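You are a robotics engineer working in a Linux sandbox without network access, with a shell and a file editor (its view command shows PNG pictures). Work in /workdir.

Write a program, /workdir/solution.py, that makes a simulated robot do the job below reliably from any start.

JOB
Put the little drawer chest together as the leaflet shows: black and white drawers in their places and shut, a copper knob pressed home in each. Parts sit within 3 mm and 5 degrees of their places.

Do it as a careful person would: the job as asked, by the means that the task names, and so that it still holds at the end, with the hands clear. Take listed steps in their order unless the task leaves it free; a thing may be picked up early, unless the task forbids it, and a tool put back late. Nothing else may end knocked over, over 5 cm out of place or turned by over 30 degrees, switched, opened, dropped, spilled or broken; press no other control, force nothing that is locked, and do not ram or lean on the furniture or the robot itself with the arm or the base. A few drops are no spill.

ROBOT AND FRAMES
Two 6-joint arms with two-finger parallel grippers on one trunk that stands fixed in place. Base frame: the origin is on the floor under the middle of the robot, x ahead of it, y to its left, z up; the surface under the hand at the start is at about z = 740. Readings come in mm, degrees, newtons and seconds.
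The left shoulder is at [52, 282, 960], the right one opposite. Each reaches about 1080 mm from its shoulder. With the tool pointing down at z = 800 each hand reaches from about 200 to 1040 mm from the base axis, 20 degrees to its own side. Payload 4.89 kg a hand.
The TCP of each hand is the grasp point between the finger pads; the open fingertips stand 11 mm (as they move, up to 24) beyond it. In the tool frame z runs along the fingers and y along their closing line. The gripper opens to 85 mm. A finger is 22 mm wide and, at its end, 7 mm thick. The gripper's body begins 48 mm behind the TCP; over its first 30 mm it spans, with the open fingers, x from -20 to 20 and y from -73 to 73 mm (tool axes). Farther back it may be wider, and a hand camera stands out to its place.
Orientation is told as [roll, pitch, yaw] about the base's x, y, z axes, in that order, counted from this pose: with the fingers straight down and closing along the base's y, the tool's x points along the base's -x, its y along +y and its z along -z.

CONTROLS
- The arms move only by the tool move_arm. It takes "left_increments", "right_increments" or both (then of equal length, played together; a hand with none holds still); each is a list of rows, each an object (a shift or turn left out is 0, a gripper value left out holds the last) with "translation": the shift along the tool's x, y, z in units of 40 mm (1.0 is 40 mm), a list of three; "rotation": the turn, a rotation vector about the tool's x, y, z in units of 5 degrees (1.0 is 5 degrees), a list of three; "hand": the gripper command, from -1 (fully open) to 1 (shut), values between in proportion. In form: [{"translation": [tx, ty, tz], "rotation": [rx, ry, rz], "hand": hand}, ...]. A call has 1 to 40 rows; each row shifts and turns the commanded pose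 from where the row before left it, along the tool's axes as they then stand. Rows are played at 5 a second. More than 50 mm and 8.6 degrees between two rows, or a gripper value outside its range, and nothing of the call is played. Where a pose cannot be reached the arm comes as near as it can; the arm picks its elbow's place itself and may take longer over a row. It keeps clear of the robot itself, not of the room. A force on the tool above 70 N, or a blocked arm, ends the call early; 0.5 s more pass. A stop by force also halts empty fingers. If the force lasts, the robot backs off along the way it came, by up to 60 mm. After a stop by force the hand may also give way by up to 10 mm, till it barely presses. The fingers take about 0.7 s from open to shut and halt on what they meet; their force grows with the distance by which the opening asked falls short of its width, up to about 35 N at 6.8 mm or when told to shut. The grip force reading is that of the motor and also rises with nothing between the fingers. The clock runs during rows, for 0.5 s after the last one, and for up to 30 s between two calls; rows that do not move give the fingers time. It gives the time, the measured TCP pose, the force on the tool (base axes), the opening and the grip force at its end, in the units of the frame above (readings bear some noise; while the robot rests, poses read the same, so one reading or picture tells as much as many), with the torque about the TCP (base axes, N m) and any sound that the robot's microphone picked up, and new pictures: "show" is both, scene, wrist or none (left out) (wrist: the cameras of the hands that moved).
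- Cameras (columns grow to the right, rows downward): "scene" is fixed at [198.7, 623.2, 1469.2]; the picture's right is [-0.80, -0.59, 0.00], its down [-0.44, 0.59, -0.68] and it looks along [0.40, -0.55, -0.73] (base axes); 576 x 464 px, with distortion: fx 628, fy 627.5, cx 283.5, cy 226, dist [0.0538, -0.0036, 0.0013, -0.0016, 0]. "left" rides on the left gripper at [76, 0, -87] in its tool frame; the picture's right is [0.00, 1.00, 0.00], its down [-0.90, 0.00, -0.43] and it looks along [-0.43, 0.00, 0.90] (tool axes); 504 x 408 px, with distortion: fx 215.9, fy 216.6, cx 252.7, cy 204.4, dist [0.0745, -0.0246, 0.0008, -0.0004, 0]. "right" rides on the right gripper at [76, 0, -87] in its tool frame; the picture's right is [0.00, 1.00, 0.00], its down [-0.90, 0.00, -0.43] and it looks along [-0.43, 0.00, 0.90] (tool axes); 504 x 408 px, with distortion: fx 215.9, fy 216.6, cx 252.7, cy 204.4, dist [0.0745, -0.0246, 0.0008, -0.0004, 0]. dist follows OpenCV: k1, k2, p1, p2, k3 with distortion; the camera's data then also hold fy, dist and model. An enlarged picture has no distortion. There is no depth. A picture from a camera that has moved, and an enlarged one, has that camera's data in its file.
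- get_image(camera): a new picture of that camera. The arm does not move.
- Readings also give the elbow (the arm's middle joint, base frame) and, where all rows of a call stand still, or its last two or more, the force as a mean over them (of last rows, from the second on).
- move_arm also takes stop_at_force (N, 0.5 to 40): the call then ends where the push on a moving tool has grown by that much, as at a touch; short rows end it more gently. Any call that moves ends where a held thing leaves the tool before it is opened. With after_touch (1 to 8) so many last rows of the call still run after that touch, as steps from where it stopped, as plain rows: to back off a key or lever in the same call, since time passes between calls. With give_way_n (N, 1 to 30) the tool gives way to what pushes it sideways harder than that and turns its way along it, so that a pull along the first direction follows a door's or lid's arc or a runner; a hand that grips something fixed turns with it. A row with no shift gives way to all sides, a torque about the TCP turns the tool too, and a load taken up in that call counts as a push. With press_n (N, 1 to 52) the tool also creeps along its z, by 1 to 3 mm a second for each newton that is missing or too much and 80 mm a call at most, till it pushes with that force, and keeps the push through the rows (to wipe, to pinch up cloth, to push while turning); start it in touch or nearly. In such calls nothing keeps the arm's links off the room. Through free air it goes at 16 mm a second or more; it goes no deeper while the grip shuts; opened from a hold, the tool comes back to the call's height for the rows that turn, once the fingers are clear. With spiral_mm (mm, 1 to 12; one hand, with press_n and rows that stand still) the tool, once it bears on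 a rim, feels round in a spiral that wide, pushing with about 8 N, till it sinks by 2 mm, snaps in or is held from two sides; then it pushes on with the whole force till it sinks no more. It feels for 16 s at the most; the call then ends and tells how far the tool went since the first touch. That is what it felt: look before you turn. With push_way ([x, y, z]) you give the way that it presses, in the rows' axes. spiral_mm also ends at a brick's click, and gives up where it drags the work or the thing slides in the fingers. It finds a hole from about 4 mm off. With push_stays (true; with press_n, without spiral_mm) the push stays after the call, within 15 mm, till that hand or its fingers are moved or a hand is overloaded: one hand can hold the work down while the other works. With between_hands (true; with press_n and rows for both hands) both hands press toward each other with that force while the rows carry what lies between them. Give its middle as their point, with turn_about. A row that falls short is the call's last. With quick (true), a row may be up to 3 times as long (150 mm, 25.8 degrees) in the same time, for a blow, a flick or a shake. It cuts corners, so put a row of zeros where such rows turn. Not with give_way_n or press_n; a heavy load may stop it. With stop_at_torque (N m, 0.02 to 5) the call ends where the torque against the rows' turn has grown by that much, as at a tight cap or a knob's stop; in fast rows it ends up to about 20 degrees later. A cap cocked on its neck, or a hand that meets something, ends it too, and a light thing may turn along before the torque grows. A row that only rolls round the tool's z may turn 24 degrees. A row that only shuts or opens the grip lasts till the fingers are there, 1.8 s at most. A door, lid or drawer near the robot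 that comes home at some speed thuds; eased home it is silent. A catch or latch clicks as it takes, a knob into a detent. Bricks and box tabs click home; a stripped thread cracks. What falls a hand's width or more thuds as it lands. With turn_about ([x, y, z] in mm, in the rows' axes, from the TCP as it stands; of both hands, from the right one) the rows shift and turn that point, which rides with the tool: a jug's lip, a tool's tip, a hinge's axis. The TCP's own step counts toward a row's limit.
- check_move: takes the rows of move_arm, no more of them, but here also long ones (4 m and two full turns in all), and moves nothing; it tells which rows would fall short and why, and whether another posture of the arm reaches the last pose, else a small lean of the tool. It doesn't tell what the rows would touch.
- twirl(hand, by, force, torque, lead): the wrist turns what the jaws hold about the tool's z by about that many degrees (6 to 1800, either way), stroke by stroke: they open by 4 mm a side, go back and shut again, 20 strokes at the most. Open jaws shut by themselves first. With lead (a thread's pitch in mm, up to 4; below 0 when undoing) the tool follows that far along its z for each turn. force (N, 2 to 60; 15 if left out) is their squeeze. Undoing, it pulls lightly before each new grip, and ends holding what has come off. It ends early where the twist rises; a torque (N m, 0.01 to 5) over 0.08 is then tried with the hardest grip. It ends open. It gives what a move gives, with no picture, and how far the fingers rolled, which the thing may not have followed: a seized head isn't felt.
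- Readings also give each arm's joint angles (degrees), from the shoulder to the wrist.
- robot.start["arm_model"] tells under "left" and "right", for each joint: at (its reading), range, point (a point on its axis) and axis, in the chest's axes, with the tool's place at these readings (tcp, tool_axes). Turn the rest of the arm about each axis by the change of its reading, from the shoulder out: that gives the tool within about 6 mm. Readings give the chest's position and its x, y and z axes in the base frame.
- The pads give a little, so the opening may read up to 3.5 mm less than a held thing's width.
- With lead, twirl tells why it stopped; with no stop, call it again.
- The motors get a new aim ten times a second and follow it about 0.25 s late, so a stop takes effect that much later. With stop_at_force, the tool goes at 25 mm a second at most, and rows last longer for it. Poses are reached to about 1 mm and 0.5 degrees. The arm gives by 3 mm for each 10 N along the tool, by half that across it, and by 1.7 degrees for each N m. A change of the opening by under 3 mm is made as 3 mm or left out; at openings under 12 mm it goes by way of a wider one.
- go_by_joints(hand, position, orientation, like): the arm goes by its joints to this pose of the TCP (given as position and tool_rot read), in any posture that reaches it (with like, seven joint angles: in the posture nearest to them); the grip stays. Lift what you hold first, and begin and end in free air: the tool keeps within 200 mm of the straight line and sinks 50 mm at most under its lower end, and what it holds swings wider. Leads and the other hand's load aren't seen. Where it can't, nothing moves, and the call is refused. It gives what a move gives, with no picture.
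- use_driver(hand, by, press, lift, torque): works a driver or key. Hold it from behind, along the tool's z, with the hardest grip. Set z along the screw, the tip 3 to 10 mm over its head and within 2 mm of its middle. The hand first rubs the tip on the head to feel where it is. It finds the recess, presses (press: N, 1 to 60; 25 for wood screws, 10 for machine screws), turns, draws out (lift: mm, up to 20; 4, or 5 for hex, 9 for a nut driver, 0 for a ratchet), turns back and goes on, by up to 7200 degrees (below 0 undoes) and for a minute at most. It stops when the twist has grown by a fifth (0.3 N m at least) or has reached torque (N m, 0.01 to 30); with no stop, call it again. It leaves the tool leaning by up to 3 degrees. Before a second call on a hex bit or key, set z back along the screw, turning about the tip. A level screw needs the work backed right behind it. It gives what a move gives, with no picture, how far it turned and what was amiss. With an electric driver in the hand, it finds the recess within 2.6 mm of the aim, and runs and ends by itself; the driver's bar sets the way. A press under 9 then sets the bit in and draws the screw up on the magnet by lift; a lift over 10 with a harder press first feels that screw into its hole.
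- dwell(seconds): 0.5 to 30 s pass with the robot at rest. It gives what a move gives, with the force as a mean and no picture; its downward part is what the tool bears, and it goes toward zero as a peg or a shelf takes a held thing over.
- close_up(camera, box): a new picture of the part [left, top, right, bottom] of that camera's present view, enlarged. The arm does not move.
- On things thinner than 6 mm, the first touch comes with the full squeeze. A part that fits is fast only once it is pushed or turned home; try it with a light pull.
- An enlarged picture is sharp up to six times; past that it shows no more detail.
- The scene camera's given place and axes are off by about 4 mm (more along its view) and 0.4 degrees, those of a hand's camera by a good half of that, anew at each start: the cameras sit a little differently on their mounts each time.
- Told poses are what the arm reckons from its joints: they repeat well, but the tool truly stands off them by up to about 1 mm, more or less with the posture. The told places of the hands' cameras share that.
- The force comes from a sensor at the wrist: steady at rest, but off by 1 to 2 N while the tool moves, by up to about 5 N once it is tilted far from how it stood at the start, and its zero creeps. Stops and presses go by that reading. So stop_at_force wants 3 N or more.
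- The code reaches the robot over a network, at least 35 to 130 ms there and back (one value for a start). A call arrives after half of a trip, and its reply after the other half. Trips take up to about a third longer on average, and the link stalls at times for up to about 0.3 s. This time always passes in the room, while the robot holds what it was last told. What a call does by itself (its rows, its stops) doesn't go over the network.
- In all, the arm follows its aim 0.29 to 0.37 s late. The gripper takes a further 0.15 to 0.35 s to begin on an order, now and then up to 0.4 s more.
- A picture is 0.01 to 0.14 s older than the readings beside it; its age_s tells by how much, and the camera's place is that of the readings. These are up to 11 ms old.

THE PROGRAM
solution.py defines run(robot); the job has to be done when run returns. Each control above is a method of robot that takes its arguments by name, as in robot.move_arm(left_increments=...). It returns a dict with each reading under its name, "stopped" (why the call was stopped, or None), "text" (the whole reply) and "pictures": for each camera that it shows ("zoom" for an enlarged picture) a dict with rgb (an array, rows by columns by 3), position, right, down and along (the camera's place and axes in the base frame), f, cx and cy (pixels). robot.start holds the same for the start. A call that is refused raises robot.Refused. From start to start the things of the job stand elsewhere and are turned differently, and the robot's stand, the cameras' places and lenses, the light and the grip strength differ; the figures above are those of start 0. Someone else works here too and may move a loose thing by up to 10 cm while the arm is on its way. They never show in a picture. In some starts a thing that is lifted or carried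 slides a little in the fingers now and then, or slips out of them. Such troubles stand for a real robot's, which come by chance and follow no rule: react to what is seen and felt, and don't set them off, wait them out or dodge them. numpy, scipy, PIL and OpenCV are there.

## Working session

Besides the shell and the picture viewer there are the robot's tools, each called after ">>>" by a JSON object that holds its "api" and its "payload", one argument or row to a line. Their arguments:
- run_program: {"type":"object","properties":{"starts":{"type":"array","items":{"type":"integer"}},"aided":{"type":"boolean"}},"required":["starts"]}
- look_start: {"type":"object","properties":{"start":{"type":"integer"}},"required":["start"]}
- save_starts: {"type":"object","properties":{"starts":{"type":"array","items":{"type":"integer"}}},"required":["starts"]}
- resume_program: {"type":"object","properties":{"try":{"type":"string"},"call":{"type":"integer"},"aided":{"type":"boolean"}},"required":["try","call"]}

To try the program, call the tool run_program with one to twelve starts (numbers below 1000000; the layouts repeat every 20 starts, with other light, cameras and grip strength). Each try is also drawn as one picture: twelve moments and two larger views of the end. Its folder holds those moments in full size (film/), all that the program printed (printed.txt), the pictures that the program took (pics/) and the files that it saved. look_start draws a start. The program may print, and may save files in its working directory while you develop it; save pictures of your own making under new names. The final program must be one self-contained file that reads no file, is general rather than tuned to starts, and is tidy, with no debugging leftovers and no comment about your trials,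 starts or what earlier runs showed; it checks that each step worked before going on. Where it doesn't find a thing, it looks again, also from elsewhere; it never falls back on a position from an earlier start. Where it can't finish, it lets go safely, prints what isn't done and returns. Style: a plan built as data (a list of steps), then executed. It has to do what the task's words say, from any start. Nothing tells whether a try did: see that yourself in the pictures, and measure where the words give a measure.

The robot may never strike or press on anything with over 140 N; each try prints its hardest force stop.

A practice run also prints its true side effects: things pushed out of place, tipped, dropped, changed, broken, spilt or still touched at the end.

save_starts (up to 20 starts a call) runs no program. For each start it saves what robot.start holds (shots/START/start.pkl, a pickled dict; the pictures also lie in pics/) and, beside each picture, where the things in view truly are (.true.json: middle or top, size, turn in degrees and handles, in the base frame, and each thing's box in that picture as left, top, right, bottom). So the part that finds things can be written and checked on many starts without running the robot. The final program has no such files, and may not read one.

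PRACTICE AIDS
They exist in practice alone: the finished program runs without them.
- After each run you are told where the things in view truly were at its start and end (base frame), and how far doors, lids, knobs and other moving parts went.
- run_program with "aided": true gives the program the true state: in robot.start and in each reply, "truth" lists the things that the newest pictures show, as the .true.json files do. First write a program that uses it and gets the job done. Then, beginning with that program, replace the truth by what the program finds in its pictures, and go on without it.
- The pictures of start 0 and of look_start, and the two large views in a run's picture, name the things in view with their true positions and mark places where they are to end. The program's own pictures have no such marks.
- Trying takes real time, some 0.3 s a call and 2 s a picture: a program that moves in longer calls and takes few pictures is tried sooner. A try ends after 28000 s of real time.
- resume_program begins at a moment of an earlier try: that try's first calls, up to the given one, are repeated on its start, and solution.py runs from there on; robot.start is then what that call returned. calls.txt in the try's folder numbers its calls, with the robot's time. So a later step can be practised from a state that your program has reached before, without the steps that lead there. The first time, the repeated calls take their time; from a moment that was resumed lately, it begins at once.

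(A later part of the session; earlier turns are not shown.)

```bash
cd /workdir && cat src/i_carry.py src/j_chest.py
```

```text
# ---------------------------------------------------------------- picking up and putting down

def grip(kind, pitch, yaw=0):
    """The hand's frame in the frame of a thing that it takes with this lean."""
    if kind == "drawer":
        tips = frame(-13, 0, 14, pitch=pitch, yaw=yaw)
    else:
        tips = frame(-7.5, 0, -8.3 + 11 * np.sin(np.radians(abs(pitch))), pitch=pitch, yaw=yaw)
    return tips @ frame(z=fingertip(GRIP_WIDTH[kind]))


FITTING_GRIP = {"drawer": grip("drawer", -25), "knob": grip("knob", -20)}
SPARE_GRIPS = {kind: [frame(x) @ grip(kind, pitch, yaw) for x in shifts for pitch in (0, -25, 25) for yaw in (0, 180)]
               for kind, shifts in (("drawer", (0, 32)), ("knob", (0,)))}
IN_HAND = {"drawer": ((5, 1.1, 7, 0.7, 10, 0.7), (0, 10, 20)), "knob": ((1.5, 1.1, 4, 0, 6, 1), (0,))}


def hemmed_in(thing, solids):
    """Whether these boxes leave a hand no room to take a part in any way."""
    hand = hand_spheres(OPENING[thing.kind])
    return all(clearance(placed(thing.place @ hold, hand), solids) < 5 for hold in SPARE_GRIPS[thing.kind])


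def grip_room(job, arm, thing, hold, place=None, solids=()):
    """How much room a hand has to take a thing this way, where it lies or at another place."""
    hand = (thing.place if place is None else place) @ hold
    solids = job.scene.solids(without=[thing]) + list(solids)
    return min(arm.room(raised(hand, lift), OPENING[thing.kind], solids) for lift in (0, 140))


def fitting_arms(job, thing, place=None, solids=()):
    """The arms that can take a thing in the way needed to fit it; the left arm backs the chest for the knobs."""
    arms = [job.right] if thing.kind == "knob" else job.nearest_arms(thing.place if place is None else place)
    return [arm for arm in arms if grip_room(job, arm, thing, FITTING_GRIP[thing.kind], place, solids) > 4]


def pick_up(job, arm, thing, hold):
    arm.take_turn()
    arm.travel(raised(thing.place @ hold, 60), gap=OPENING[thing.kind])
    job.measure(arm, thing)
    for _ in range(3):
        hand = thing.place @ hold
        arm.move(at_level(hand, max(arm.place[2, 3], hand[2, 3] + 3)), step=10)
        if not arm.feel(hand, force=7):
            if arm.place[2, 3] > hand[2, 3] + 3:
                raise Trouble(f"the fingers met something above the {thing.kind}")
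            arm.move(raised(arm.place, 1.5))
        job.measure(arm, thing)
        x, y, _, _, _, yaw = figures(inv(thing.place) @ arm.place @ inv(hold))
        if abs(x) < 1.5 and abs(y) < 2.5 and abs(yaw) < 4:
            break
    else:
        raise Trouble(f"the fingers do not come level with the {thing.kind}")
    arm.set_gap(0)
    if abs(arm.gap - GRIP_WIDTH[thing.kind]) > 2.5:
        raise Trouble(f"the fingers did not close on the {thing.kind}")
    x, _, z, _, pitch, _ = figures(inv(thing.place) @ arm.place)
    arm.held, arm.in_hand = thing, inv(frame(x, 0, z, pitch=pitch, yaw=figures(hold)[5]))
    arm.move(raised(arm.place, 12), step=6)
    measure_held(job, arm)


def measure_held(job, arm):
    """Finds how the held thing sits in the fingers, also if it has slid down."""
    thing, view = arm.held, arm.look_at(arm.held)
    span, slides = IN_HAND[thing.kind]
    thing.place = job.locate(arm, thing, span, [thing.place @ frame(z=-slide) for slide in slides], view)
    arm.in_hand = inv(arm.place) @ thing.place


def check_grip(job, arm):
    """Makes sure that the held thing still sits well enough to be fitted."""
    measure_held(job, arm)
    kind = arm.held.kind
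    shift, turn = apart(inv(arm.in_hand), FITTING_GRIP[kind])
    if shift > {"drawer": 12, "knob": 5}[kind] or turn > 8:
        raise Trouble(f"the {kind} has slid in the fingers")


def free_spot(job, arm, thing, hold, keep_out):
    """A place near by to put a thing down, out of the way and turned so that it can be taken for fitting."""
    solids = job.scene.solids(without=[thing]) + keep_out
    spots = []
    for x, y in itertools.product(range(380, 781, 25), range(-290, 481, 25)):
        spot = resting(thing.kind, frame(x, y))
        room = clearance(placed(spot, thing.points), solids)
        if room > 12:
            spots.append((apart(spot, thing.place)[0] - 4 * min(room, 45), spot))
    chest_to_be = keep_out[:1]
    for _, spot in sorted(spots, key=lambda entry: entry[0]):
        if grip_room(job, arm, thing, hold, spot) > 6 and fitting_arms(job, thing, spot, chest_to_be):
            return spot
    return None


def put_down(job, arm, spot):
    thing = arm.held
    arm.travel(raised(spot @ inv(arm.in_hand), 12))
    measure_held(job, arm)
    arm.move(raised(spot @ inv(arm.in_hand), 6), step=6)
    arm.set_down()
    arm.move(raised(arm.place, 60), step=15)
    job.measure(arm, thing)


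def relocate(job, things, keep_out):
    """Moves one of these parts out of these boxes, to where a hand can take it for fitting; or else a neighbour."""
    neighbours = [other for other in job.scene.parts if other not in things
                  and any(apart(other.place, thing.place)[0] < 110 for thing in things)]
    for thing in things + neighbours:
        ways = [(grip_room(job, arm, thing, hold), arm, hold)
                for hold in SPARE_GRIPS[thing.kind] for arm in job.nearest_arms(thing.place)]
        for room, arm, hold in sorted(ways, key=lambda way: -min(way[0], 8)):
            spot = free_spot(job, arm, thing, hold, keep_out) if room > 1 else None
            if spot is not None:
                pick_up(job, arm, thing, hold)
                return put_down(job, arm, spot)
    raise Trouble(f"no hand can move the {things[0].kind}")


def choose_part(job, kind, colour=""):
    """The handiest part of this kind and the arm to fit it. Where none can be taken so, moves one and gives None."""
    chest = job.scene.chest.place
    parts = sorted(job.scene.lying(kind, colour), key=lambda part: apart(part.place, chest @ frame(-120))[0])
    for part in parts:
        for arm in fitting_arms(job, part):
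            return arm, part
    relocate(job, parts, work_space(chest))
    return None, None


# ---------------------------------------------------------------- standing the chest where both arms can work

SITE_X, SITE_Y = (500, 640), (10, 190)
STANDOFF = 2.0


def work_space(site):
    """The boxes that the chest at this site, and the parts on their way into it, take up."""
    return moved(site, [box(-56, 66, -70, 70, 0, CHEST_TOP), box(-175, 0, -76, 76, 0, 60)])


def backstop(chest, slot, standoff):
    """The left hand with its fingers behind the chest, in line with this slot's knob."""
    tips = frame(CHEST_BACK + standoff, slot.y, slot.z + HOLE_HEIGHT, pitch=15)
    return chest @ tips @ frame(11, 0, fingertip(OPENING["knob"]) - 4)


def fixed_solids(scene):
    return scene.solids(without=[thing for thing in scene.things if thing.kind != "block"])


def good_site(job, site):
    x, y, *_, yaw = figures(site)
    if not (SITE_X[0] - 25 < x < SITE_X[1] + 25 and SITE_Y[0] - 25 < y < SITE_Y[1] + 25 and abs(yaw) < 12):
        return False
    solids = fixed_solids(job.scene)
    return not in_the_way(job.scene.lying("block"), work_space(site)[1:]) and all(
        job.left.room(backstop(site, slot, 15), OPENING["knob"], solids) > 5 for slot in job.scene.slots)


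def in_the_way(things, solids):
    return [thing for thing in things if clearance(placed(thing.place, thing.points), solids) < 0]


def slide_and_turn(start, site):
    """The chest's places as it is slid to the site and then turned there."""
    start, site = figures(resting("chest", start)), figures(site)
    slid, turned = np.r_[site[:3], start[3:]], np.r_[site[:5], start[5] + wrap(site[5] - start[5])]
    slide = np.linspace(start, slid, int(norm(slid - start) / 25) + 2)
    turn = np.linspace(slid, turned, int(abs(turned[5] - slid[5]) / 10) + 2)
    return [frame(*mark) for mark in np.r_[slide, turn[1:]]]


def hemmed_by_chest(scene, site):
    solids = moved(site, SOLIDS["chest"][:2])
    return [part for part in scene.parts if apart(part.place, site)[0] < 200 and hemmed_in(part, solids)]


def obstructing(scene, site, keep_out):
    """The parts that lie in these boxes or that the chest at this site would hem in."""
    return list(dict.fromkeys(in_the_way(scene.parts, keep_out) + hemmed_by_chest(scene, site)))


def choose_site(job):
    """The site that asks for the least moving of things; gives it with the boxes that must be clear."""
    scene, here = job.scene, job.scene.chest.place
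    front = -75 if any(slot.knob for slot in scene.slots) else -55
    stuck = hemmed_by_chest(scene, here)
    options = []
    for site in [here] + [frame(x, y, TABLE) for x in np.linspace(*SITE_X, 8) for y in np.linspace(*SITE_Y, 10)]:
        if good_site(job, site):
            way = [] if site is here else slide_and_turn(here, site)[1:]
            keep_out = padded(work_space(site), 8) + [moved(place, [box(front, 55, -71, 71, 0, 60)])[0] for place in way]
            cost = sum(2000 if part in stuck else 120 for part in obstructing(scene, site, keep_out))
            cost += 2000 * len(in_the_way(scene.lying("block"), keep_out)) + 100 * bool(way) + apart(here, site)[0]
            options.append((cost, site, keep_out))
    if not options:
        raise Trouble("there is no room for the chest")
    return min(options, key=lambda option: option[0])[1:]


def chest_ready(job):
    scene, here = job.scene, job.scene.chest.place
    return good_site(job, here) and not obstructing(scene, here, work_space(here)[1:])


def guide_chest(job, site):
    """Slides and turns the chest with the open fingers pressed on its top."""
    scene, chest = job.scene, job.scene.chest
    solids = scene.solids(without=[chest])
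    for arm, turn in itertools.product(job.nearest_arms(chest.place), (0, 180)):
        hold = frame(z=CHEST_TOP + fingertip(OPEN), yaw=turn)
        if all(arm.room(place @ hold, OPEN, solids) > 5 for place in slide_and_turn(chest.place, site)):
            break
    else:
        raise Trouble("no hand can turn the chest")
    arm.take_turn()
    arm.travel(raised(chest.place @ hold, 90), gap=OPEN)
    job.measure(arm, chest)
    arm.move(raised(chest.place @ hold, 25), step=20)
    job.measure(arm, chest)
    if arm.feel(raised(chest.place @ hold, -6), force=4, step=3):
        raise Trouble("the fingers did not meet the chest's top")
    touch = arm.place[2, 3]
    arm.play([{}] * 6, press_n=13)
    path = [at_level(place @ hold, arm.place[2, 3]) for place in slide_and_turn(chest.place, site)[1:]]
    rows = [step for step in arm.rows(path, step=7) if norm(step.get("translation", 0)) + norm(step.get("rotation", 0)) > 1e-3]
    arm.play(rows, press_n=13)
    scene.update(chest, resting("chest", arm.place @ inv(hold)))
    arm.move(at_level(arm.place, touch + 15), step=4)
    arm.move(raised(arm.place, 75))
    job.measure(arm, chest)
    scene.front_known = False


def set_up_chest(job):
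    """Makes room and brings the chest to a site, one thing at a time."""
    site, keep_out = choose_site(job)
    stuck = hemmed_by_chest(job.scene, job.scene.chest.place)
    if blocking := [part for part in obstructing(job.scene, site, keep_out) if part not in stuck]:
        relocate(job, blocking, keep_out)
    else:
        guide_chest(job, site)
```

```bash
cd /workdir && cat src/k_fit.py src/l_plan.py src/z_debug.py; cat mk.sh tr.sh bad.sh ed.py
```

```text
# ---------------------------------------------------------------- looking at what is in the chest

STAYED = (3, 3, 1.1, 0, 0, 1)
IN_CHEST = (5, 1.1, 1.1, 0.3, 0.7, 0.7)
IN_DRAWER = (3, 1.1, 1.1, 0, 2, 2)


def drawer_out(job, slot):
    """How far a drawer stands out from shut."""
    return -(inv(slot.seat(job.scene.chest)) @ slot.drawer.place)[0, 3]


def knob_out(drawer, knob):
    """How far a knob stands out from home."""
    return -(inv(drawer.place @ KNOB_HOME) @ knob.place)[0, 3]


def drawer_shut(job, slot):
    return slot.drawer and drawer_out(job, slot) < 1.5


def knob_home(slot):
    return slot.pressed and knob_out(slot.drawer, slot.knob) < 2


def face_front(job, arm):
    """Measures the chest with the hand that will work on it, so that its camera's errors cancel."""
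    arm.take_turn()
    arm.hop(job.scene.chest.place @ frame(-105, 0, 140, pitch=-25), gap=OPEN)
    job.measure(arm, job.scene.chest)


def measure_slot(job, arm, slot):
    """Measures a slot's drawer and knob. One that was not yet fast and does not show has fallen out."""
    seat, out = slot.seat(job.scene.chest), drawer_out(job, slot)
    try:
        job.measure(arm, slot.drawer, IN_CHEST, [seat @ frame(-x) for x in np.arange(max(out - 16, 0), out + 25, 8)])
    except Trouble:
        if out > 30 and not slot.knob:
            slot.drawer = None
        raise
    if slot.knob:
        try:
            job.measure(arm, slot.knob, IN_DRAWER, [slot.drawer.place @ KNOB_HOME @ frame(-x) for x in (0, 4, 8)])
        except Trouble:
            if not slot.pressed:
                slot.knob = None
            raise


def inspect(job):
    face_front(job, job.right)
    for slot in job.scene.slots:
        measure_slot(job, job.right, slot)
    job.inspected = True


# ---------------------------------------------------------------- the drawers

def along_chest(job, place, by):
    return frame(*job.scene.chest.place[:3, 0] * by) @ place


def pusher(face):
    """The shut hand whose leading fingertips touch this point, pushing along its x."""
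    return face @ frame(pitch=-28) @ frame(-11, 0, fingertip(0) - 2)


def insert_drawer(job, slot):
    """Slides a drawer in as far as the fingers allow."""
    scene, chest = job.scene, job.scene.chest
    arm, drawer = choose_part(job, "drawer", slot.colour)
    if not arm:
        return

    def hand(out):
        return slot.seat(chest) @ frame(-out, 0, 0.8) @ inv(arm.in_hand)

    face_front(job, arm)
    pick_up(job, arm, drawer, FITTING_GRIP["drawer"])
    arm.travel(hand(112))
    for out in (104, 97):
        check_grip(job, arm)
        arm.move(hand(out), step=10)
    arm.settle(hand(97))
    fingers = apply(inv(arm.in_hand), [11, 0, -fingertip(GRIP_WIDTH["drawer"])])[0]
    try:
        for out in (68, max(fingers - DRAWER_FRONT + 3, 35)):
            if not arm.feel(hand(out), force=7, step=3):
                raise Trouble("the drawer does not go in")
            job.locate(arm, chest, STAYED)
    except Trouble:
        if arm.held:
            arm.move(along_chest(job, arm.place, -65), step=8)
        else:
            slot.drawer = drawer
        raise
    scene.loose.remove(drawer)
    arm.held, slot.drawer = None, drawer
    arm.set_gap(68)
    arm.move(raised(along_chest(job, arm.place, -60), 12), step=10)


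def shut_drawer(job, slot):
    """Pushes a drawer in, on its front or on its knob, till the chest just begins to slide."""
    arm = next((arm for arm in job.arms.values() if not arm.parked), job.right)
    face_front(job, arm)
    measure_slot(job, arm, slot)
    spot = inv(slot.drawer.place) @ slot.knob.place @ frame(KNOB_END) if slot.knob else frame(DRAWER_FRONT, 0, 31)
    seat = slot.seat(job.scene.chest)

    def hand(out):
        return pusher(seat @ frame(-out) @ frame(*spot[:3, 3]))

    job.inspected = False
    arm.hop(hand(drawer_out(job, slot) + 15), gap=0)
    arm.feel(hand(-2), force=8, step=4)
    job.scene.update(slot.drawer, seat @ frame(-2))
    arm.move(along_chest(job, arm.place, -30), step=10)
    face_front(job, arm)
    measure_slot(job, arm, slot)


# ---------------------------------------------------------------- the knobs

def place_backstop(job, slot):
    """Stands the left fingers just behind the chest, going by the left camera."""
    arm, expected = job.left, job.scene.chest.place
    arm.travel(raised(backstop(expected, slot, 14), 95), gap=OPENING["knob"])
    chest = job.locate(arm, job.scene.chest)
    if apart(chest, expected)[0] > 6:
        raise Trouble("the chest has been moved")
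    if not arm.feel(backstop(chest, slot, 12), force=7):
        raise Trouble("the left hand met something behind the chest")
    arm.move(backstop(chest, slot, STANDOFF), step=3)
    arm.settle(backstop(chest, slot, STANDOFF))


def push(job, distance, force):
    """Pushes toward the backstop till the force has grown by this much; tells whether a snap was heard."""
    job.right.feel(along_chest(job, job.right.place, distance), force, step=1.2)
    return "snap" in job.right.heard


def ease_off(job):
    """Draws back till the right hand barely presses; the chest now stands against the backstop."""
    scene = job.scene
    scene.update(scene.chest, along_chest(job, scene.chest.place, STANDOFF))
    for _ in range(4):
        force = -np.dot(job.link.call("dwell", seconds=0.5)["right_ft_force"], scene.chest.place[:3, 0])
        if force < 6:
            return
        job.right.move(along_chest(job, job.right.place, -0.5 * (force - 2)), step=2)


def stand_back(job, slot):
    """Takes both hands off the chest and looks at the slot."""
    job.right.move(along_chest(job, job.right.place, -35), step=8)
    job.left.move(along_chest(job, job.left.place, 14), step=5)
    face_front(job, job.right)
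    measure_slot(job, job.right, slot)


def insert_knob(job, slot):
    """Pushes a knob into its hole as hard as the grip allows."""
    scene = job.scene
    arm, knob = choose_part(job, "knob")
    if not arm:
        return

    def hand(out):
        x, y, z, *_ = figures(inv(scene.chest.place) @ slot.drawer.place @ KNOB_HOME)
        return scene.chest.place @ frame(x - out, y, z) @ inv(arm.in_hand)

    face_front(job, arm)
    measure_slot(job, arm, slot)
    pick_up(job, arm, knob, FITTING_GRIP["knob"])
    arm.travel(hand(45))
    check_grip(job, arm)
    place_backstop(job, slot)
    arm.move(hand(20), step=8)
    check_grip(job, arm)
    arm.move(hand(14), step=5)
    arm.settle(hand(14))
    job.inspected = False
    try:
        slot.pressed = push(job, 45, force=24)
        ease_off(job)
    finally:
        if slot.pressed or not arm.held or knob_out(slot.drawer, knob) < 9:
            scene.loose.remove(knob)
            arm.held, slot.knob = None, knob
    if arm.held:
        arm.move(along_chest(job, arm.place, -35), step=5)
        raise Trouble("the knob did not go into its hole")
    arm.set_gap(OPENING["knob"])
    stand_back(job, slot)


def press_knob(job, slot):
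    """Presses on a knob's end with the shut fingers, harder than a grip can."""
    arm = job.right
    face_front(job, arm)
    measure_slot(job, arm, slot)
    end = job.scene.chest.place @ frame(*apply(inv(job.scene.chest.place) @ slot.knob.place, [KNOB_END, 0, 0]))
    arm.hop(pusher(end @ frame(-20)), gap=0)
    place_backstop(job, slot)
    arm.move(pusher(end @ frame(-3)), step=5)
    arm.settle(pusher(end @ frame(-3)))
    job.inspected = False
    slot.pressed = push(job, 45, force=30) or push(job, 15, force=12) or push(job, 15, force=12)
    ease_off(job)
    stand_back(job, slot)
    slot.pressed = slot.pressed or knob_out(slot.drawer, slot.knob) < 1


# ---------------------------------------------------------------- getting out of trouble

def empty_hands(job):
    """Puts what is held down at a free spot; where that fails, right under the hand."""
    for arm in job.arms.values():
        if arm.held:
            with suppress(Trouble):
                measure_held(job, arm)
                spot = free_spot(job, arm, arm.held, inv(arm.in_hand), work_space(job.scene.chest.place))
                if spot is not None and arm.load_height > 3:
                    put_down(job, arm, spot)
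        if arm.held:
            arm.set_down()


def lift_hands(job):
    """Takes the hands up from among the things and away."""
    for arm in job.arms.values():
        if arm.place[2, 3] < TABLE + 150:
            if arm.gap > 10:
                arm.set_gap(min(arm.gap + 15, OPEN))
            arm.move(at_level(arm.place, TABLE + 190), step=15)
    park(job)
    job.troubled = False


# ---------------------------------------------------------------- the plan

@dataclass
class Step:
    name: str
    action: Callable
    done: Callable
    tries: int = 12


def make_plan(job):
    """The steps in their order. The first two have work to do only after something went wrong."""
    scene, arms = job.scene, job.arms.values()

    def for_slot(slot, name, action, done):
        return Step(name.format(slot.name), lambda job: action(job, slot), lambda: done(slot))

    plan = [Step("put down what is held", empty_hands, lambda: not any(arm.held for arm in arms), tries=20),
            Step("lift the hands", lift_hands, lambda: not job.troubled, tries=50),
            Step("calibrate the cameras", calibrate, lambda: all(arm.correction is not None for arm in arms)),
            Step("find the parts", survey, lambda: job.surveyed, tries=30),
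            Step("find the chest's front", find_front, lambda: scene.front_known, tries=50),
            Step("stand the chest facing the robot", set_up_chest, lambda: chest_ready(job), tries=30)]
    for slot in scene.slots:
        plan += [for_slot(slot, "put in the {} drawer", insert_drawer, lambda slot: slot.drawer),
                 for_slot(slot, "shut the {} drawer", shut_drawer, lambda slot: drawer_shut(job, slot))]
    for slot in scene.slots:
        plan += [for_slot(slot, "put in the {} knob", insert_knob, lambda slot: slot.knob),
                 for_slot(slot, "press the {} knob home", press_knob, knob_home)]
    return plan + [Step("check the whole chest", inspect, lambda: job.inspected),
                   Step("take the hands away", park, lambda: all(arm.parked for arm in arms))]


def run(robot):
    """Always works on the first step that is not done, so that what has come undone is done again."""
    job = Job(robot)
    plan = make_plan(job)
    while step := next((step for step in plan if not step.done()), None):
        if not step.tries:
            for tidy_up in (empty_hands, lift_hands):
                with suppress(Trouble):
                    tidy_up(job)
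            print("Not done:", "; ".join(step.name for step in plan if not step.done()))
            return
        step.tries -= 1
        try:
            step.action(job)
        except Trouble as trouble:
            print(f"{step.name}: {trouble}")
            job.troubled, job.surveyed, job.inspected = True, False, False
    print("The chest is put together.")




# ==== DEBUG (not part of the final program)
import builtins,sys,time,traceback,pickle
_log=open('log.txt','w'); _fits=open('fits.pkl','wb'); _S={'n':0,'job':None,'img':0}
def L(*a): print(f"[{_S['n']}]",*a,file=_log,flush=True)
np.set_printoptions(precision=1,suppress=True,linewidth=200)
def print(*a,**k):
    builtins.print(*a,**k)
    if 'file' not in k: L('PRINT',*a)
_call=Link.call
def call(self,control,**kw):
    r=_call(self,control,**kw); _S['n']+=1
    extra=[l[:200] for l in r['text'].split('\n') if l and not l.startswith(('left_','right_','chest','t:','left joints','right joints'))] if control!='close_up' else []
    if control=='move_arm':
        h='left' if 'left_increments' in kw else 'right'
        if extra or len(kw)>1: L('   mv',h[0],{k:v for k,v in kw.items() if 'incr' not in k},np.array(r[h+'_position']),np.array(r[h+'_tool_rot']),'F',np.array(r[h+'_ft_force']),'gap',r[h+'_finger_gap'],extra)
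    _S['truth']=r.get('truth') or _S.get('truth',[]) if control!='close_up' else r.get('truth',[])
    return r
Link.call=call
_bf=Job.best_fit
def best_fit(self,view,thing,guesses,span):
    place,m=_bf(self,view,thing,guesses,span)
    nm={'chest':'chest frame','drawer':'mini drawer','knob':'copper knob','block':'knob block'}[thing.kind]
    c=apply(place,[0,0,{'chest':58,'drawer':22,'knob':0,'block':8}[thing.kind]])
    T=sorted((t for t in _S.get('truth',[]) if nm in t['name']),key=lambda t:norm(c-t['centre']))
    held=any(a.held is thing for a in self.arms.values())
    L('  fit',thing.kind,'HELD' if held else '',f'{m:.2f}',figures(place),'d',figures(inv(guesses[0 if held else len(guesses)//2])@place)[[0,1,2,4,5]] if len(guesses)%2 else '','err '+str(c-T[0]['centre']) if T else '')
    pickle.dump(dict(n=_S['n'],kind=thing.kind,held=held,eye=view.eye,axes=view.axes,f=view.focal,c=view.centre,solids=view.solids+self.scene.solids([thing]),guesses=guesses,span=span,place=place,m=m,truth=T[:1]),_fits); _fits.flush()
    im=view.rgb.astype('u1').copy(); E=thing.edges(place,view.eye); P=apply(place,E[:,:3]); P=P[~hidden(P,view.eye,view.solids+self.scene.solids([thing]))]
    for a in np.clip(view.project(P),-999,1999): cv2.circle(im,(int(a[0]*16),int(a[1]*16)),16,(255,0,255),-1,cv2.LINE_AA,4)
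    cv2.putText(im,f"{_S['n']} {thing.kind} {m:.2f}",(5,22),0,.7,(255,0,0),2); cv2.imwrite(f"f{_S['n']:04d}_{thing.kind}.jpg",im[:,:,::-1])
    return place,m
Job.best_fit=best_fit
def _trace(name):
    f=globals()[name]
    def g(*a,**k):
        L(name,*[getattr(x,'name',None) or getattr(x,'side',None) or (x.kind+str(x.place[:2,3].round()) if isinstance(x,Thing) else figures(x) if isinstance(x,np.ndarray) else '') for x in a[1:]],'t',a[0].link.reading['t'])
        try: r=f(*a,**k)
        except Trouble as e: L('TROUBLE in',name,e); raise
        sc=a[0].scene
        if name=='survey': L('  scene',[(t.kind,t.colour,figures(t.place)[[0,1,5]].round().tolist()) for t in sc.things],[f[:,:2].round().tolist() for f in sc.leaflets])
        if name in('shut_drawer','insert_knob','press_knob','inspect'): L('  state',[(round(float(drawer_out(a[0],s)),1),round(float(knob_out(s.drawer,s.knob)),1) if s.knob else None,s.pressed) for s in sc.slots if s.drawer])
        return r
    globals()[name]=g
for _n in 'survey find_front pick_up put_down relocate guide_chest insert_drawer shut_drawer insert_knob press_knob inspect empty_hands lift_hands place_backstop'.split(): _trace(_n)
_run=run
def run(robot):
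    global _MAXT
    t0=time.time()
    try: _run(robot)
    except _Stop: builtins.print('DEBUG STOP')
    finally: L('END real',round(time.time()-t0))
class _Stop(Exception): pass
_p=print
def print(*a,**k):
    _p(*a,**k)
    if 'file' in k: return
    _S['tr']=_S.get('tr',0)+1
    if _S['tr']>=MAX_TROUBLES and ':' in str(a[0]): raise _Stop
MAX_TROUBLES=4
#!/bin/bash
# mk.sh [final]
cd /workdir; if [ "$1" = final ]; then cat src/[a-w]_*.py > solution.py; else cat src/[a-w]_*.py src/z_debug.py > solution.py; fi
python -m py_compile solution.py && wc -l solution.py
#!/bin/bash
# tr.sh run [lines] : context of each trouble
awk -v N=${2:-6} '{b[NR]=$0} /PRINT/{for(i=NR-N-3;i<=NR;i++) if(b[i]!~/TROUBLE/ && i>last) print substr(b[i],1,190); last=NR; print "--"}' $1/log.txt | sed "s/\['stopped in row \([0-9]*\) ([a-z]* hand): the force on the tool changed.*/STOP \1/; s/\['\?\"\?stopped in row \([0-9]*\) ([a-z]* hand): the force on the tool changed.*/STOP \1/; s/  */ /g"
#!/bin/bash
python mont.py v/m.png 3 $(for r in "$@"; do grep -B1 "TROUBLE" $r/log.txt | grep " fit " | sed 's/^\[\([0-9]*\)\] *fit \([a-z]*\).*/\1 \2/' | while read n k; do printf "$r/f%04d_%s.jpg " $n $k; done; done | tr ' ' '\n' | head -9)
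def sub(f,a,b):
    f='src/'+[x for x in __import__('os').listdir('src') if x.startswith(f+'_')][0] if len(f)==1 else f
    s=open(f).read(); assert s.count(a)==1,(f,a,s.count(a)); open(f,'w').write(s.replace(a,b))
def cut(f,a,b,new):
    f='src/'+[x for x in __import__('os').listdir('src') if x.startswith(f+'_')][0]
    s=open(f).read(); i=s.index(a); j=s.index(b,i) if b else len(s); open(f,'w').write(s[:i]+new+s[j:])
```

>>> {"api": "run_program", "payload": {
  "starts": [1,4],
  "aided": true
}}

```text
start 1: the program ran to its end; ended at 662 s after 363 calls; force stops 0; side effects: none; picture: runs/020_start1/film.png
truly, at the start (base frame, mm): chest frame middle [554.0, 46.0, 798.0], turned 58.0 degrees; black mini drawer middle [438.0, 297.0, 762.0], turned -52.0 degrees; white mini drawer middle [609.0, 215.0, 762.0], turned -112.0 degrees; white mini drawer middle [525.0, -106.0, 762.0], turned -96.0 degrees; black mini drawer middle [474.0, -227.0, 762.0], turned -97.0 degrees; copper knob middle [747.0, 150.0, 750.0], turned 143.0 degrees; copper knob middle [543.0, -321.0, 750.0], turned -179.0 degrees; copper knob middle [715.0, -22.0, 750.0], turned -83.0 degrees; copper knob middle [748.0, -131.0, 750.0], turned -173.0 degrees; steel ball middle [702.0, -501.0, 762.0], turned 90.0 degrees; steel ball middle [748.0, -501.0, 762.0], turned 90.0 degrees; steel ball middle [702.0, -547.0, 762.0], turned 90.0 degrees; knob block middle [690.0, -200.0, 748.0], turned -90.0 degrees; steel ball middle [748.0, -547.0, 762.0], turned 90.0 degrees; steel ball middle [702.0, -593.0, 762.0], turned 90.0 degrees; ball cage middle [560.0, -560.0, 752.0], turned -80.0 degrees
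truly, at the end (base frame, mm): chest frame middle [589.0, 29.0, 798.0], turned -90.0 degrees; black mini drawer middle [585.0, 60.0, 782.0], turned -90.0 degrees; white mini drawer middle [583.0, 60.0, 828.0], turned -90.0 degrees; white mini drawer middle [584.0, -2.0, 782.0], turned -90.0 degrees; black mini drawer middle [585.0, -1.0, 828.0], turned -90.0 degrees; copper knob middle [747.0, 150.0, 750.0], turned 143.0 degrees; copper knob middle [715.0, -22.0, 750.0], turned -83.0 degrees; copper knob middle [748.0, -131.0, 750.0], turned -173.0 degrees; knob block middle [690.0, -200.0, 748.0], turned -90.0 degrees; drawer chest leaflet middle [894.0, 31.0, 873.0], turned -90.0 degrees
put in the bottom left drawer: the chest is not where it was expected
put in the bottom left drawer: the drawer is not where it was expected
put in the bottom left knob: no free way for the right arm
put in the bottom left knob: no free way for the right arm
DEBUG STOP

start 4: the program ran to its end; ended at 1094 s after 657 calls; force stops 0; side effects: none; picture: runs/020_start4/film.png
truly, at the start (base frame, mm): chest frame middle [746.0, 135.0, 798.0], turned 96.0 degrees; black mini drawer middle [664.0, 290.0, 762.0], turned -99.0 degrees; white mini drawer middle [537.0, 136.0, 762.0], turned -73.0 degrees; white mini drawer middle [505.0, -30.0, 762.0], turned -58.0 degrees; black mini drawer middle [500.0, -142.0, 762.0], turned -108.0 degrees; copper knob middle [654.0, -220.0, 750.0], turned -50.0 degrees; copper knob middle [660.0, -139.0, 750.0], turned -38.0 degrees; copper knob middle [613.0, -304.0, 750.0], turned -153.0 degrees; copper knob middle [597.0, -86.0, 750.0], turned -8.0 degrees; knob block middle [740.0, -200.0, 748.0], turned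 -90.0 degrees; steel ball middle [752.0, -501.0, 762.0], turned 90.0 degrees; steel ball middle [798.0, -501.0, 762.0], turned 90.0 degrees; steel ball middle [752.0, -547.0, 762.0], turned 90.0 degrees; ball cage middle [610.0, -560.0, 752.0], turned -80.0 degrees; steel ball middle [798.0, -547.0, 762.0], turned 90.0 degrees; drawer chest leaflet middle [935.0, -3.0, 873.0], turned -88.0 degrees
truly, at the end (base frame, mm): chest frame middle [658.0, 132.0, 798.0], turned -90.0 degrees; black mini drawer middle [653.0, 163.0, 782.0], turned -90.0 degrees; white mini drawer middle [654.0, 102.0, 782.0], turned -90.0 degrees; white mini drawer middle [653.0, 163.0, 828.0], turned -90.0 degrees; black mini drawer middle [654.0, 102.0, 828.0], turned -90.0 degrees; copper knob middle [654.0, -220.0, 750.0], turned -50.0 degrees; copper knob middle [554.0, -14.0, 750.0], turned 90.0 degrees; copper knob middle [613.0, -304.0, 750.0], turned -153.0 degrees; copper knob middle [600.0, 162.0, 781.0], turned 102.0 degrees; ball cage middle [610.0, -560.0, 752.0], turned -80.0 degrees
put in the bottom right knob: no free way for the left arm
Not done: stand the chest facing the robot; put in the bottom right knob; press the bottom right knob home; put in the top left knob; press the top left knob home; put in the top right knob; press the top right knob home; check the whole chest
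```

```bash
cd /workdir && ./tr.sh runs/020_start1 7; echo ======; ./tr.sh runs/020_start4 30 | tail -60
```

```text
[57] pick_up right drawer[438. 297.] [-21.4 0. 32.1 0. -25. 0. ] t 109.3
[60] fit drawer 0.85 [437.6 296.7 740.6 0. 0. 38.5] d [-0.5 -0.4 0.6 0. 0.1] err [-0.4 -0.3 0.6]
[62] mv r {'stop_at_force': 7} [421.3 283.7 772.3] [ 0.1 -25. 38.3] F [-0.3 0. 1.3] gap 73.9 []
[63] fit drawer 0.82 [437.6 296.6 740.5 -0. 0. 38.6] d [ 0. -0. 0.5 0. 0.1] err [-0.4 -0.4 0.5]
[66] fit drawer HELD 0.73 [438.2 297.3 752.7 0. -0.1 38.5] d [1.5 0. 0.6 0.1 0.2] err [0.2 0.2 0.7]
[68] fit drawer HELD 0.72 [443.9 82. 760.2 -0.1 -0. -0.2] d [-0.2 0. -0. 0. -0. ] err [0.9 0.1 0.2]
[70] fit drawer HELD 0.72 [451.7 81.9 760.1 -0.3 -0. -0.1] d [-0. -0.1 -0. 0. 0. ] err [0.7 1. 0.1]
[75] mv r {'stop_at_force': 7} [463.9 81.8 791.4] [ 0.6 -25.3 -0.6] F [-1.4 0.3 1.3] gap 56.4 []
[76] fit chest 0.11 [560.4 46.9 740.9 0. 0. -0.4] d [ 0.7 -2.9 0.7 0. -0.1] err [-20.6 -1.1 0.9]
[77] PRINT put in the bottom left drawer: the chest is not where it was expected
--
[116] scene [('drawer', 'black', [429.0, 211.0, 0.0]), ('drawer', 'white', [608.0, 216.0, -22.0]), ('knob', '', [715.0, -21.0, -83.0]), ('knob', '', [747.0, 150.0, 143.0]), ('knob', '', [7
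[116] find_front t 212.5
[119] fit chest 0.86 [580.9 48.6 740.8 0. -0. 177.1] d [ 0.5 -0. 0.8 -0. 0. ] err [-0.1 0.6 0.8]
[120] fit chest 0.53 [580.5 48.5 740.9 -0. 0. -2.9] d [-0.4 -0. 0.9 0. -0. ] err [-0.5 0.5 0.9]
[120] insert_drawer bottom left t 223.8
[124] fit chest 0.50 [580.7 48.9 740.4 0. 0. -2.8] d [0.2 0.3 0.4 0. 0.1] err [-0.3 0.9 0.4]
[124] pick_up right drawer[429. 211.] [-21.4 0. 32.1 0. -25. 0. ] t 239.3
[127] fit drawer 0.03 [431.1 201.3 745.8 0. -0. -1.9] d [ 1.7 -9.7 5.8 -0. -2. ] err [33.1 54.3 5.8]
[127] PRINT put in the bottom left drawer: the drawer is not where it was expected
--
[321] mv r {'stop_at_force': 8} [517.4 -0.4 851.8] [ 0.2 -28.2 -0.6] F [-2.1 1.1 1.5] gap 0.0 []
[325] fit chest 0.82 [589.1 29.7 740.2 -0. -0. -0. ] d [ 1.8 0.1 0.2 -0. 0.4] err [0.1 0.7 0.2]
[326] fit drawer 0.75 [585.2 -0.8 806. -0. 0.2 -0.2] d err [0.3 0.2 0. ]
[326] state [(0.1, None, False), (-0.1, None, False), (1.4, None, False), (-0.6, None, False)]
[326] insert_knob bottom left t 594.6
[329] fit chest 0.82 [589.3 29.8 740.1 0. 0. -0.1] d [ 0.2 0.1 0.1 0. -0.1] err [0.3 0.8 0.1]
[330] fit drawer 0.83 [584.8 60.8 760. -0.1 0.6 -0.1] d err [-0. 0.8 -0. ]
[330] pick_up right knob[715. -21.] [-16. 0. 18.7 0. -20. 0. ] t 597.5
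[330] PRINT put in the bottom left knob: no free way for the right arm
--
[351] fit knob 0.75 [ 543.4 -321.4 749.9 0. 0. -178.7] d err [ 0.4 -0.4 -0.1]
[357] scene [('knob', '', [747.0, 150.0, 143.0]), ('knob', '', [716.0, -21.0, -83.0]), ('knob', '', [748.0, -131.0, -172.0]), ('block', '', [690.0, -199.0, -90.0]), ('knob', '', [543.0, -3
[357] find_front t 653.8
[359] fit chest 0.84 [589. 30. 740.6 -0. 0. -0.1] d [-0.7 0.1 0.6 0. 0.1] err [0. 1. 0.6]
[359] insert_knob bottom left t 658.5
[362] fit chest 0.82 [589.3 29.9 740.1 -0. 0. -0.1] d [ 0.3 -0.1 0.1 0. 0.1] err [0.3 0.9 0.1]
[363] fit drawer 0.81 [584.8 61. 760. -0.1 0.6 -0. ] d err [0.1 1. 0. ]
[363] pick_up right knob[716. -21.] [-16. 0. 18.7 0. -20. 0. ] t 661.5
[363] PRINT put in the bottom left knob: no free way for the right arm
--
======
[238] mv r {'stop_at_force': 7} [581.1 -82.7 768.4] [ -0.1 -20.1 -7.9] F [-1.2 0.4 0.5] gap 40.2 []
[239] fit knob 0.87 [597.1 -85.7 750.6 -0. 0. -8.1] d [-0. -0.4 0.6 0. -0. ] err [0.1 0.3 0.6]
[242] fit knob HELD 0.78 [596.9 -84.9 762.8 0.2 -0. -7.9] d [ 0.4 0.1 -0.5 -0.1 -0. ] err [-0.1 0.1 0.8]
[244] fit knob HELD 0.77 [548.4 163.3 781.1 0.1 -0.4 -0.5] d [ 0.1 -0. -0.1 -0.1 -0.1] err [0.4 0.3 1.1]
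[244] place_backstop bottom left t 429.3
[246] fit chest 0.93 [648.9 130.8 739.7 -0. -0. -0.5] d [-0.2 -0.8 -0.3 -0. 0.1] err [-0.1 -0.2 -0.3]
[247] mv l {'stop_at_force': 7} [724.4 161. 795. ] [ 0. 15. -0.4] F [-0.7 1. -1.2] gap 40.2 []
[253] fit knob HELD 0.77 [572.9 163. 780.7 -0.3 0.2 -0.6] d [ 0.1 -0. -0.1 0.2 -0. ] err [0.9 0. 0.7]
[257] mv r {'stop_at_force': 24} [585.6 163.4 799.3] [ -0.4 -19.3 0.1] F [-2.4 0.2 -0.6] gap 19.9 ['heard: snap', "stopped in row 29 (right hand): the force on the tool changed by as m
[266] fit chest 0.81 [658.1 132.6 740.9 0. -0. -0.8] d [ 6.9 1.1 0.9 -0. -0.3] err [0.1 0.6 0.9]
[267] fit drawer 0.83 [654.3 162.9 760.7 0.1 -0.1 -0.5] d err [ 0.3 -0.1 0.7]
[268] fit knob 0.81 [601. 163.5 781.6 0.1 -0.1 -0.1] d [ 3.2 0.1 1. -0. 0.4] err [0. 0.5 0.6]
[268] state [(-0.3, 0.8, True), (0.2, None, False), (1.3, None, False), (-0.2, None, False)]
[268] insert_knob bottom right t 476.1
[271] fit chest 0.84 [658. 132.8 740.9 0. -0. -0.6] d [-0.1 0.2 0.9 -0. 0.2] err [-0. 0.8 0.9]
[272] fit drawer 0.84 [653.1 102.2 760.7 0. 0.7 -0.6] d err [0.4 1.2 0.7]
[272] pick_up right knob[ 659. -139.] [-16. 0. 18.7 0. -20. 0. ] t 479.3
[275] fit knob 0.81 [ 660.7 -139.2 750.5 0. -0. -38.1] d [ 1.4 0.7 0.5 -0. 0.2] err [ 0.7 -0.2 0.5]
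[277] mv r {'stop_at_force': 7} [ 649.3 -130. 769.1] [ -0.1 -20.2 -38. ] F [-1.2 0.3 -0.2] gap 40.6 []
[278] fit knob 0.85 [ 660.4 -139.2 750.8 0. -0. -38. ] d [-0.2 -0.2 0.8 -0. 0.1] err [ 0.4 -0.2 0.8]
[281] fit knob HELD 0.75 [ 660.9 -139.5 762.1 -0.1 -0. -38.1] d [ 0.7 0.1 -0.9 -0. -0. ] err [ 0.9 -0.5 0.1]
[283] fit knob HELD 0.77 [556. 103.1 781.3 0. 0.1 -0.4] d [ 0.1 -0. -0.1 0.2 -0. ] err [1. 0.1 0.3]
[283] place_backstop bottom right t 498.5
[283] PRINT put in the bottom right knob: no free way for the left arm
--
[615] mv l {'press_n': 13} [657.1 132.2 866.1] [0. 0. 0.5] F [-3.1 1.4 12.9] gap 85.4 []
[618] fit chest 0.94 [657.3 132.3 739.9 -0. 0. 0.4] d [ 0.2 0.1 -0.1 0. -0.1] err [-0.7 0.3 -0.1]
[618] find_front t 1029.8
[620] fit chest 0.90 [657.1 132.5 739.8 0. 0. 0.5] d [-0.2 0.3 -0.2 0. 0.1] err [-0.9 0.5 -0.2]
[620] guide_chest [657.1 132.5 739.8 0. 0. 0.5] t 1032.7
[622] fit chest 0.95 [657.1 132.2 739.9 -0. 0. 0.4] d [ 0. -0.3 -0.1 0. -0.1] err [-0.9 0.2 -0.1]
[624] fit chest 0.93 [657.8 132.2 739.5 -0. 0. 0.3] d [ 0.7 0. -0.5 0. -0.1] err [-0.2 0.2 -0.5]
[625] mv l {'stop_at_force': 4} [658.3 131.7 866.4] [ 0.1 -0.1 0.4] F [0. 0.3 0.3] gap 85.0 STOP 12
[626] mv l {'press_n': 13} [658.3 131.5 866.1] [ 0.2 -0.1 0.4] F [-2.8 1.1 12.9] gap 85.4 []
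[627] mv l {'press_n': 13} [658.3 131.9 866.1] [ 0. -0.2 0.4] F [-1.1 -0.1 12.5] gap 85.4 []
[630] fit chest 0.94 [657.1 132.5 739.7 -0. 0. 0.3] d [-1.6 0.6 -0.3 0. -0.1] err [-0.9 0.5 -0.3]
[630] find_front t 1048.1
[632] fit chest 0.90 [657.2 132.5 739.6 -0. 0. 0.4] d [ 0.1 -0. -0.4 0. 0.1] err [-0.8 0.5 -0.4]
[632] guide_chest [657.2 132.5 739.6 -0. 0. 0.4] t 1051.2
[634] fit chest 0.94 [657.1 132.1 739.9 -0. 0. 0.3] d [-0.2 -0.3 -0.1 0. -0.1] err [-0.9 0.1 -0.1]
[636] fit chest 0.92 [657. 132.4 739.7 -0. -0. 0.4] d [-0.1 0.3 -0.3 -0. 0.1] err [-1. 0.4 -0.3]
[637] mv l {'stop_at_force': 4} [657.3 132.1 866.8] [-0.1 0.2 0.6] F [-0.5 -0.8 0.2] gap 85.0 STOP 11
[638] mv l {'press_n': 13} [657.3 132.1 866.4] [0.1 0. 0.6] F [-3.6 0.2 13. ] gap 85.4 []
[639] mv l {'press_n': 13} [657.2 132.2 866.4] [0. 0. 0.6] F [-1.5 -1.8 12.2] gap 85.4 []
[642] fit chest 0.93 [657.1 132.2 739.8 -0. 0. 0.3] d [-0.1 -0. -0.2 0. -0.3] err [-0.9 0.2 -0.2]
[642] find_front t 1066.9
[644] fit chest 0.90 [657.4 132.6 739.7 -0. 0. 0.5] d [ 0.4 0.4 -0.3 0. 0.2] err [-0.6 0.6 -0.3]
[644] guide_chest [657.4 132.6 739.7 -0. 0. 0.5] t 1069.9
[646] fit chest 0.93 [657.1 132.2 739.8 -0. 0. 0.3] d [-0.4 -0.3 -0.2 0. -0.2] err [-0.9 0.2 -0.2]
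[648] fit chest 0.93 [657.3 132.3 739.6 0. -0. 0.4] d [ 0.2 0.1 -0.4 -0. 0.1] err [-0.7 0.3 -0.4]
[649] mv l {'stop_at_force': 4} [657.6 132.2 866.4] [0.2 0.1 0.3] F [-0.4 -0.2 0.4] gap 85.0 STOP 12
[650] mv l {'press_n': 13} [657.5 131.9 866.1] [0.2 0. 0.3] F [-4.2 1.3 14.6] gap 85.4 []
[651] mv l {'press_n': 13} [657.5 132.4 866.1] [0. 0. 0.3] F [-3.7 0.2 12.7] gap 85.4 []
[654] fit chest 0.94 [657.4 132.3 739.5 -0. 0. 0.3] d [-0.1 -0.1 -0.5 0. -0. ] err [-0.6 0.3 -0.5]
[654] find_front t 1085.6
[656] fit chest 0.90 [657.3 132.6 739.6 0. 0. 0.4] d [-0.1 0.3 -0.4 0. 0.2] err [-0.7 0.6 -0.4]
[656] empty_hands t 1088.6
[656] lift_hands t 1088.6
[657] PRINT Not done: stand the chest facing the robot; put in the bottom right knob; press the bottom right knob home; put in the top left knob; press the top left knob home; put in the top
--
```

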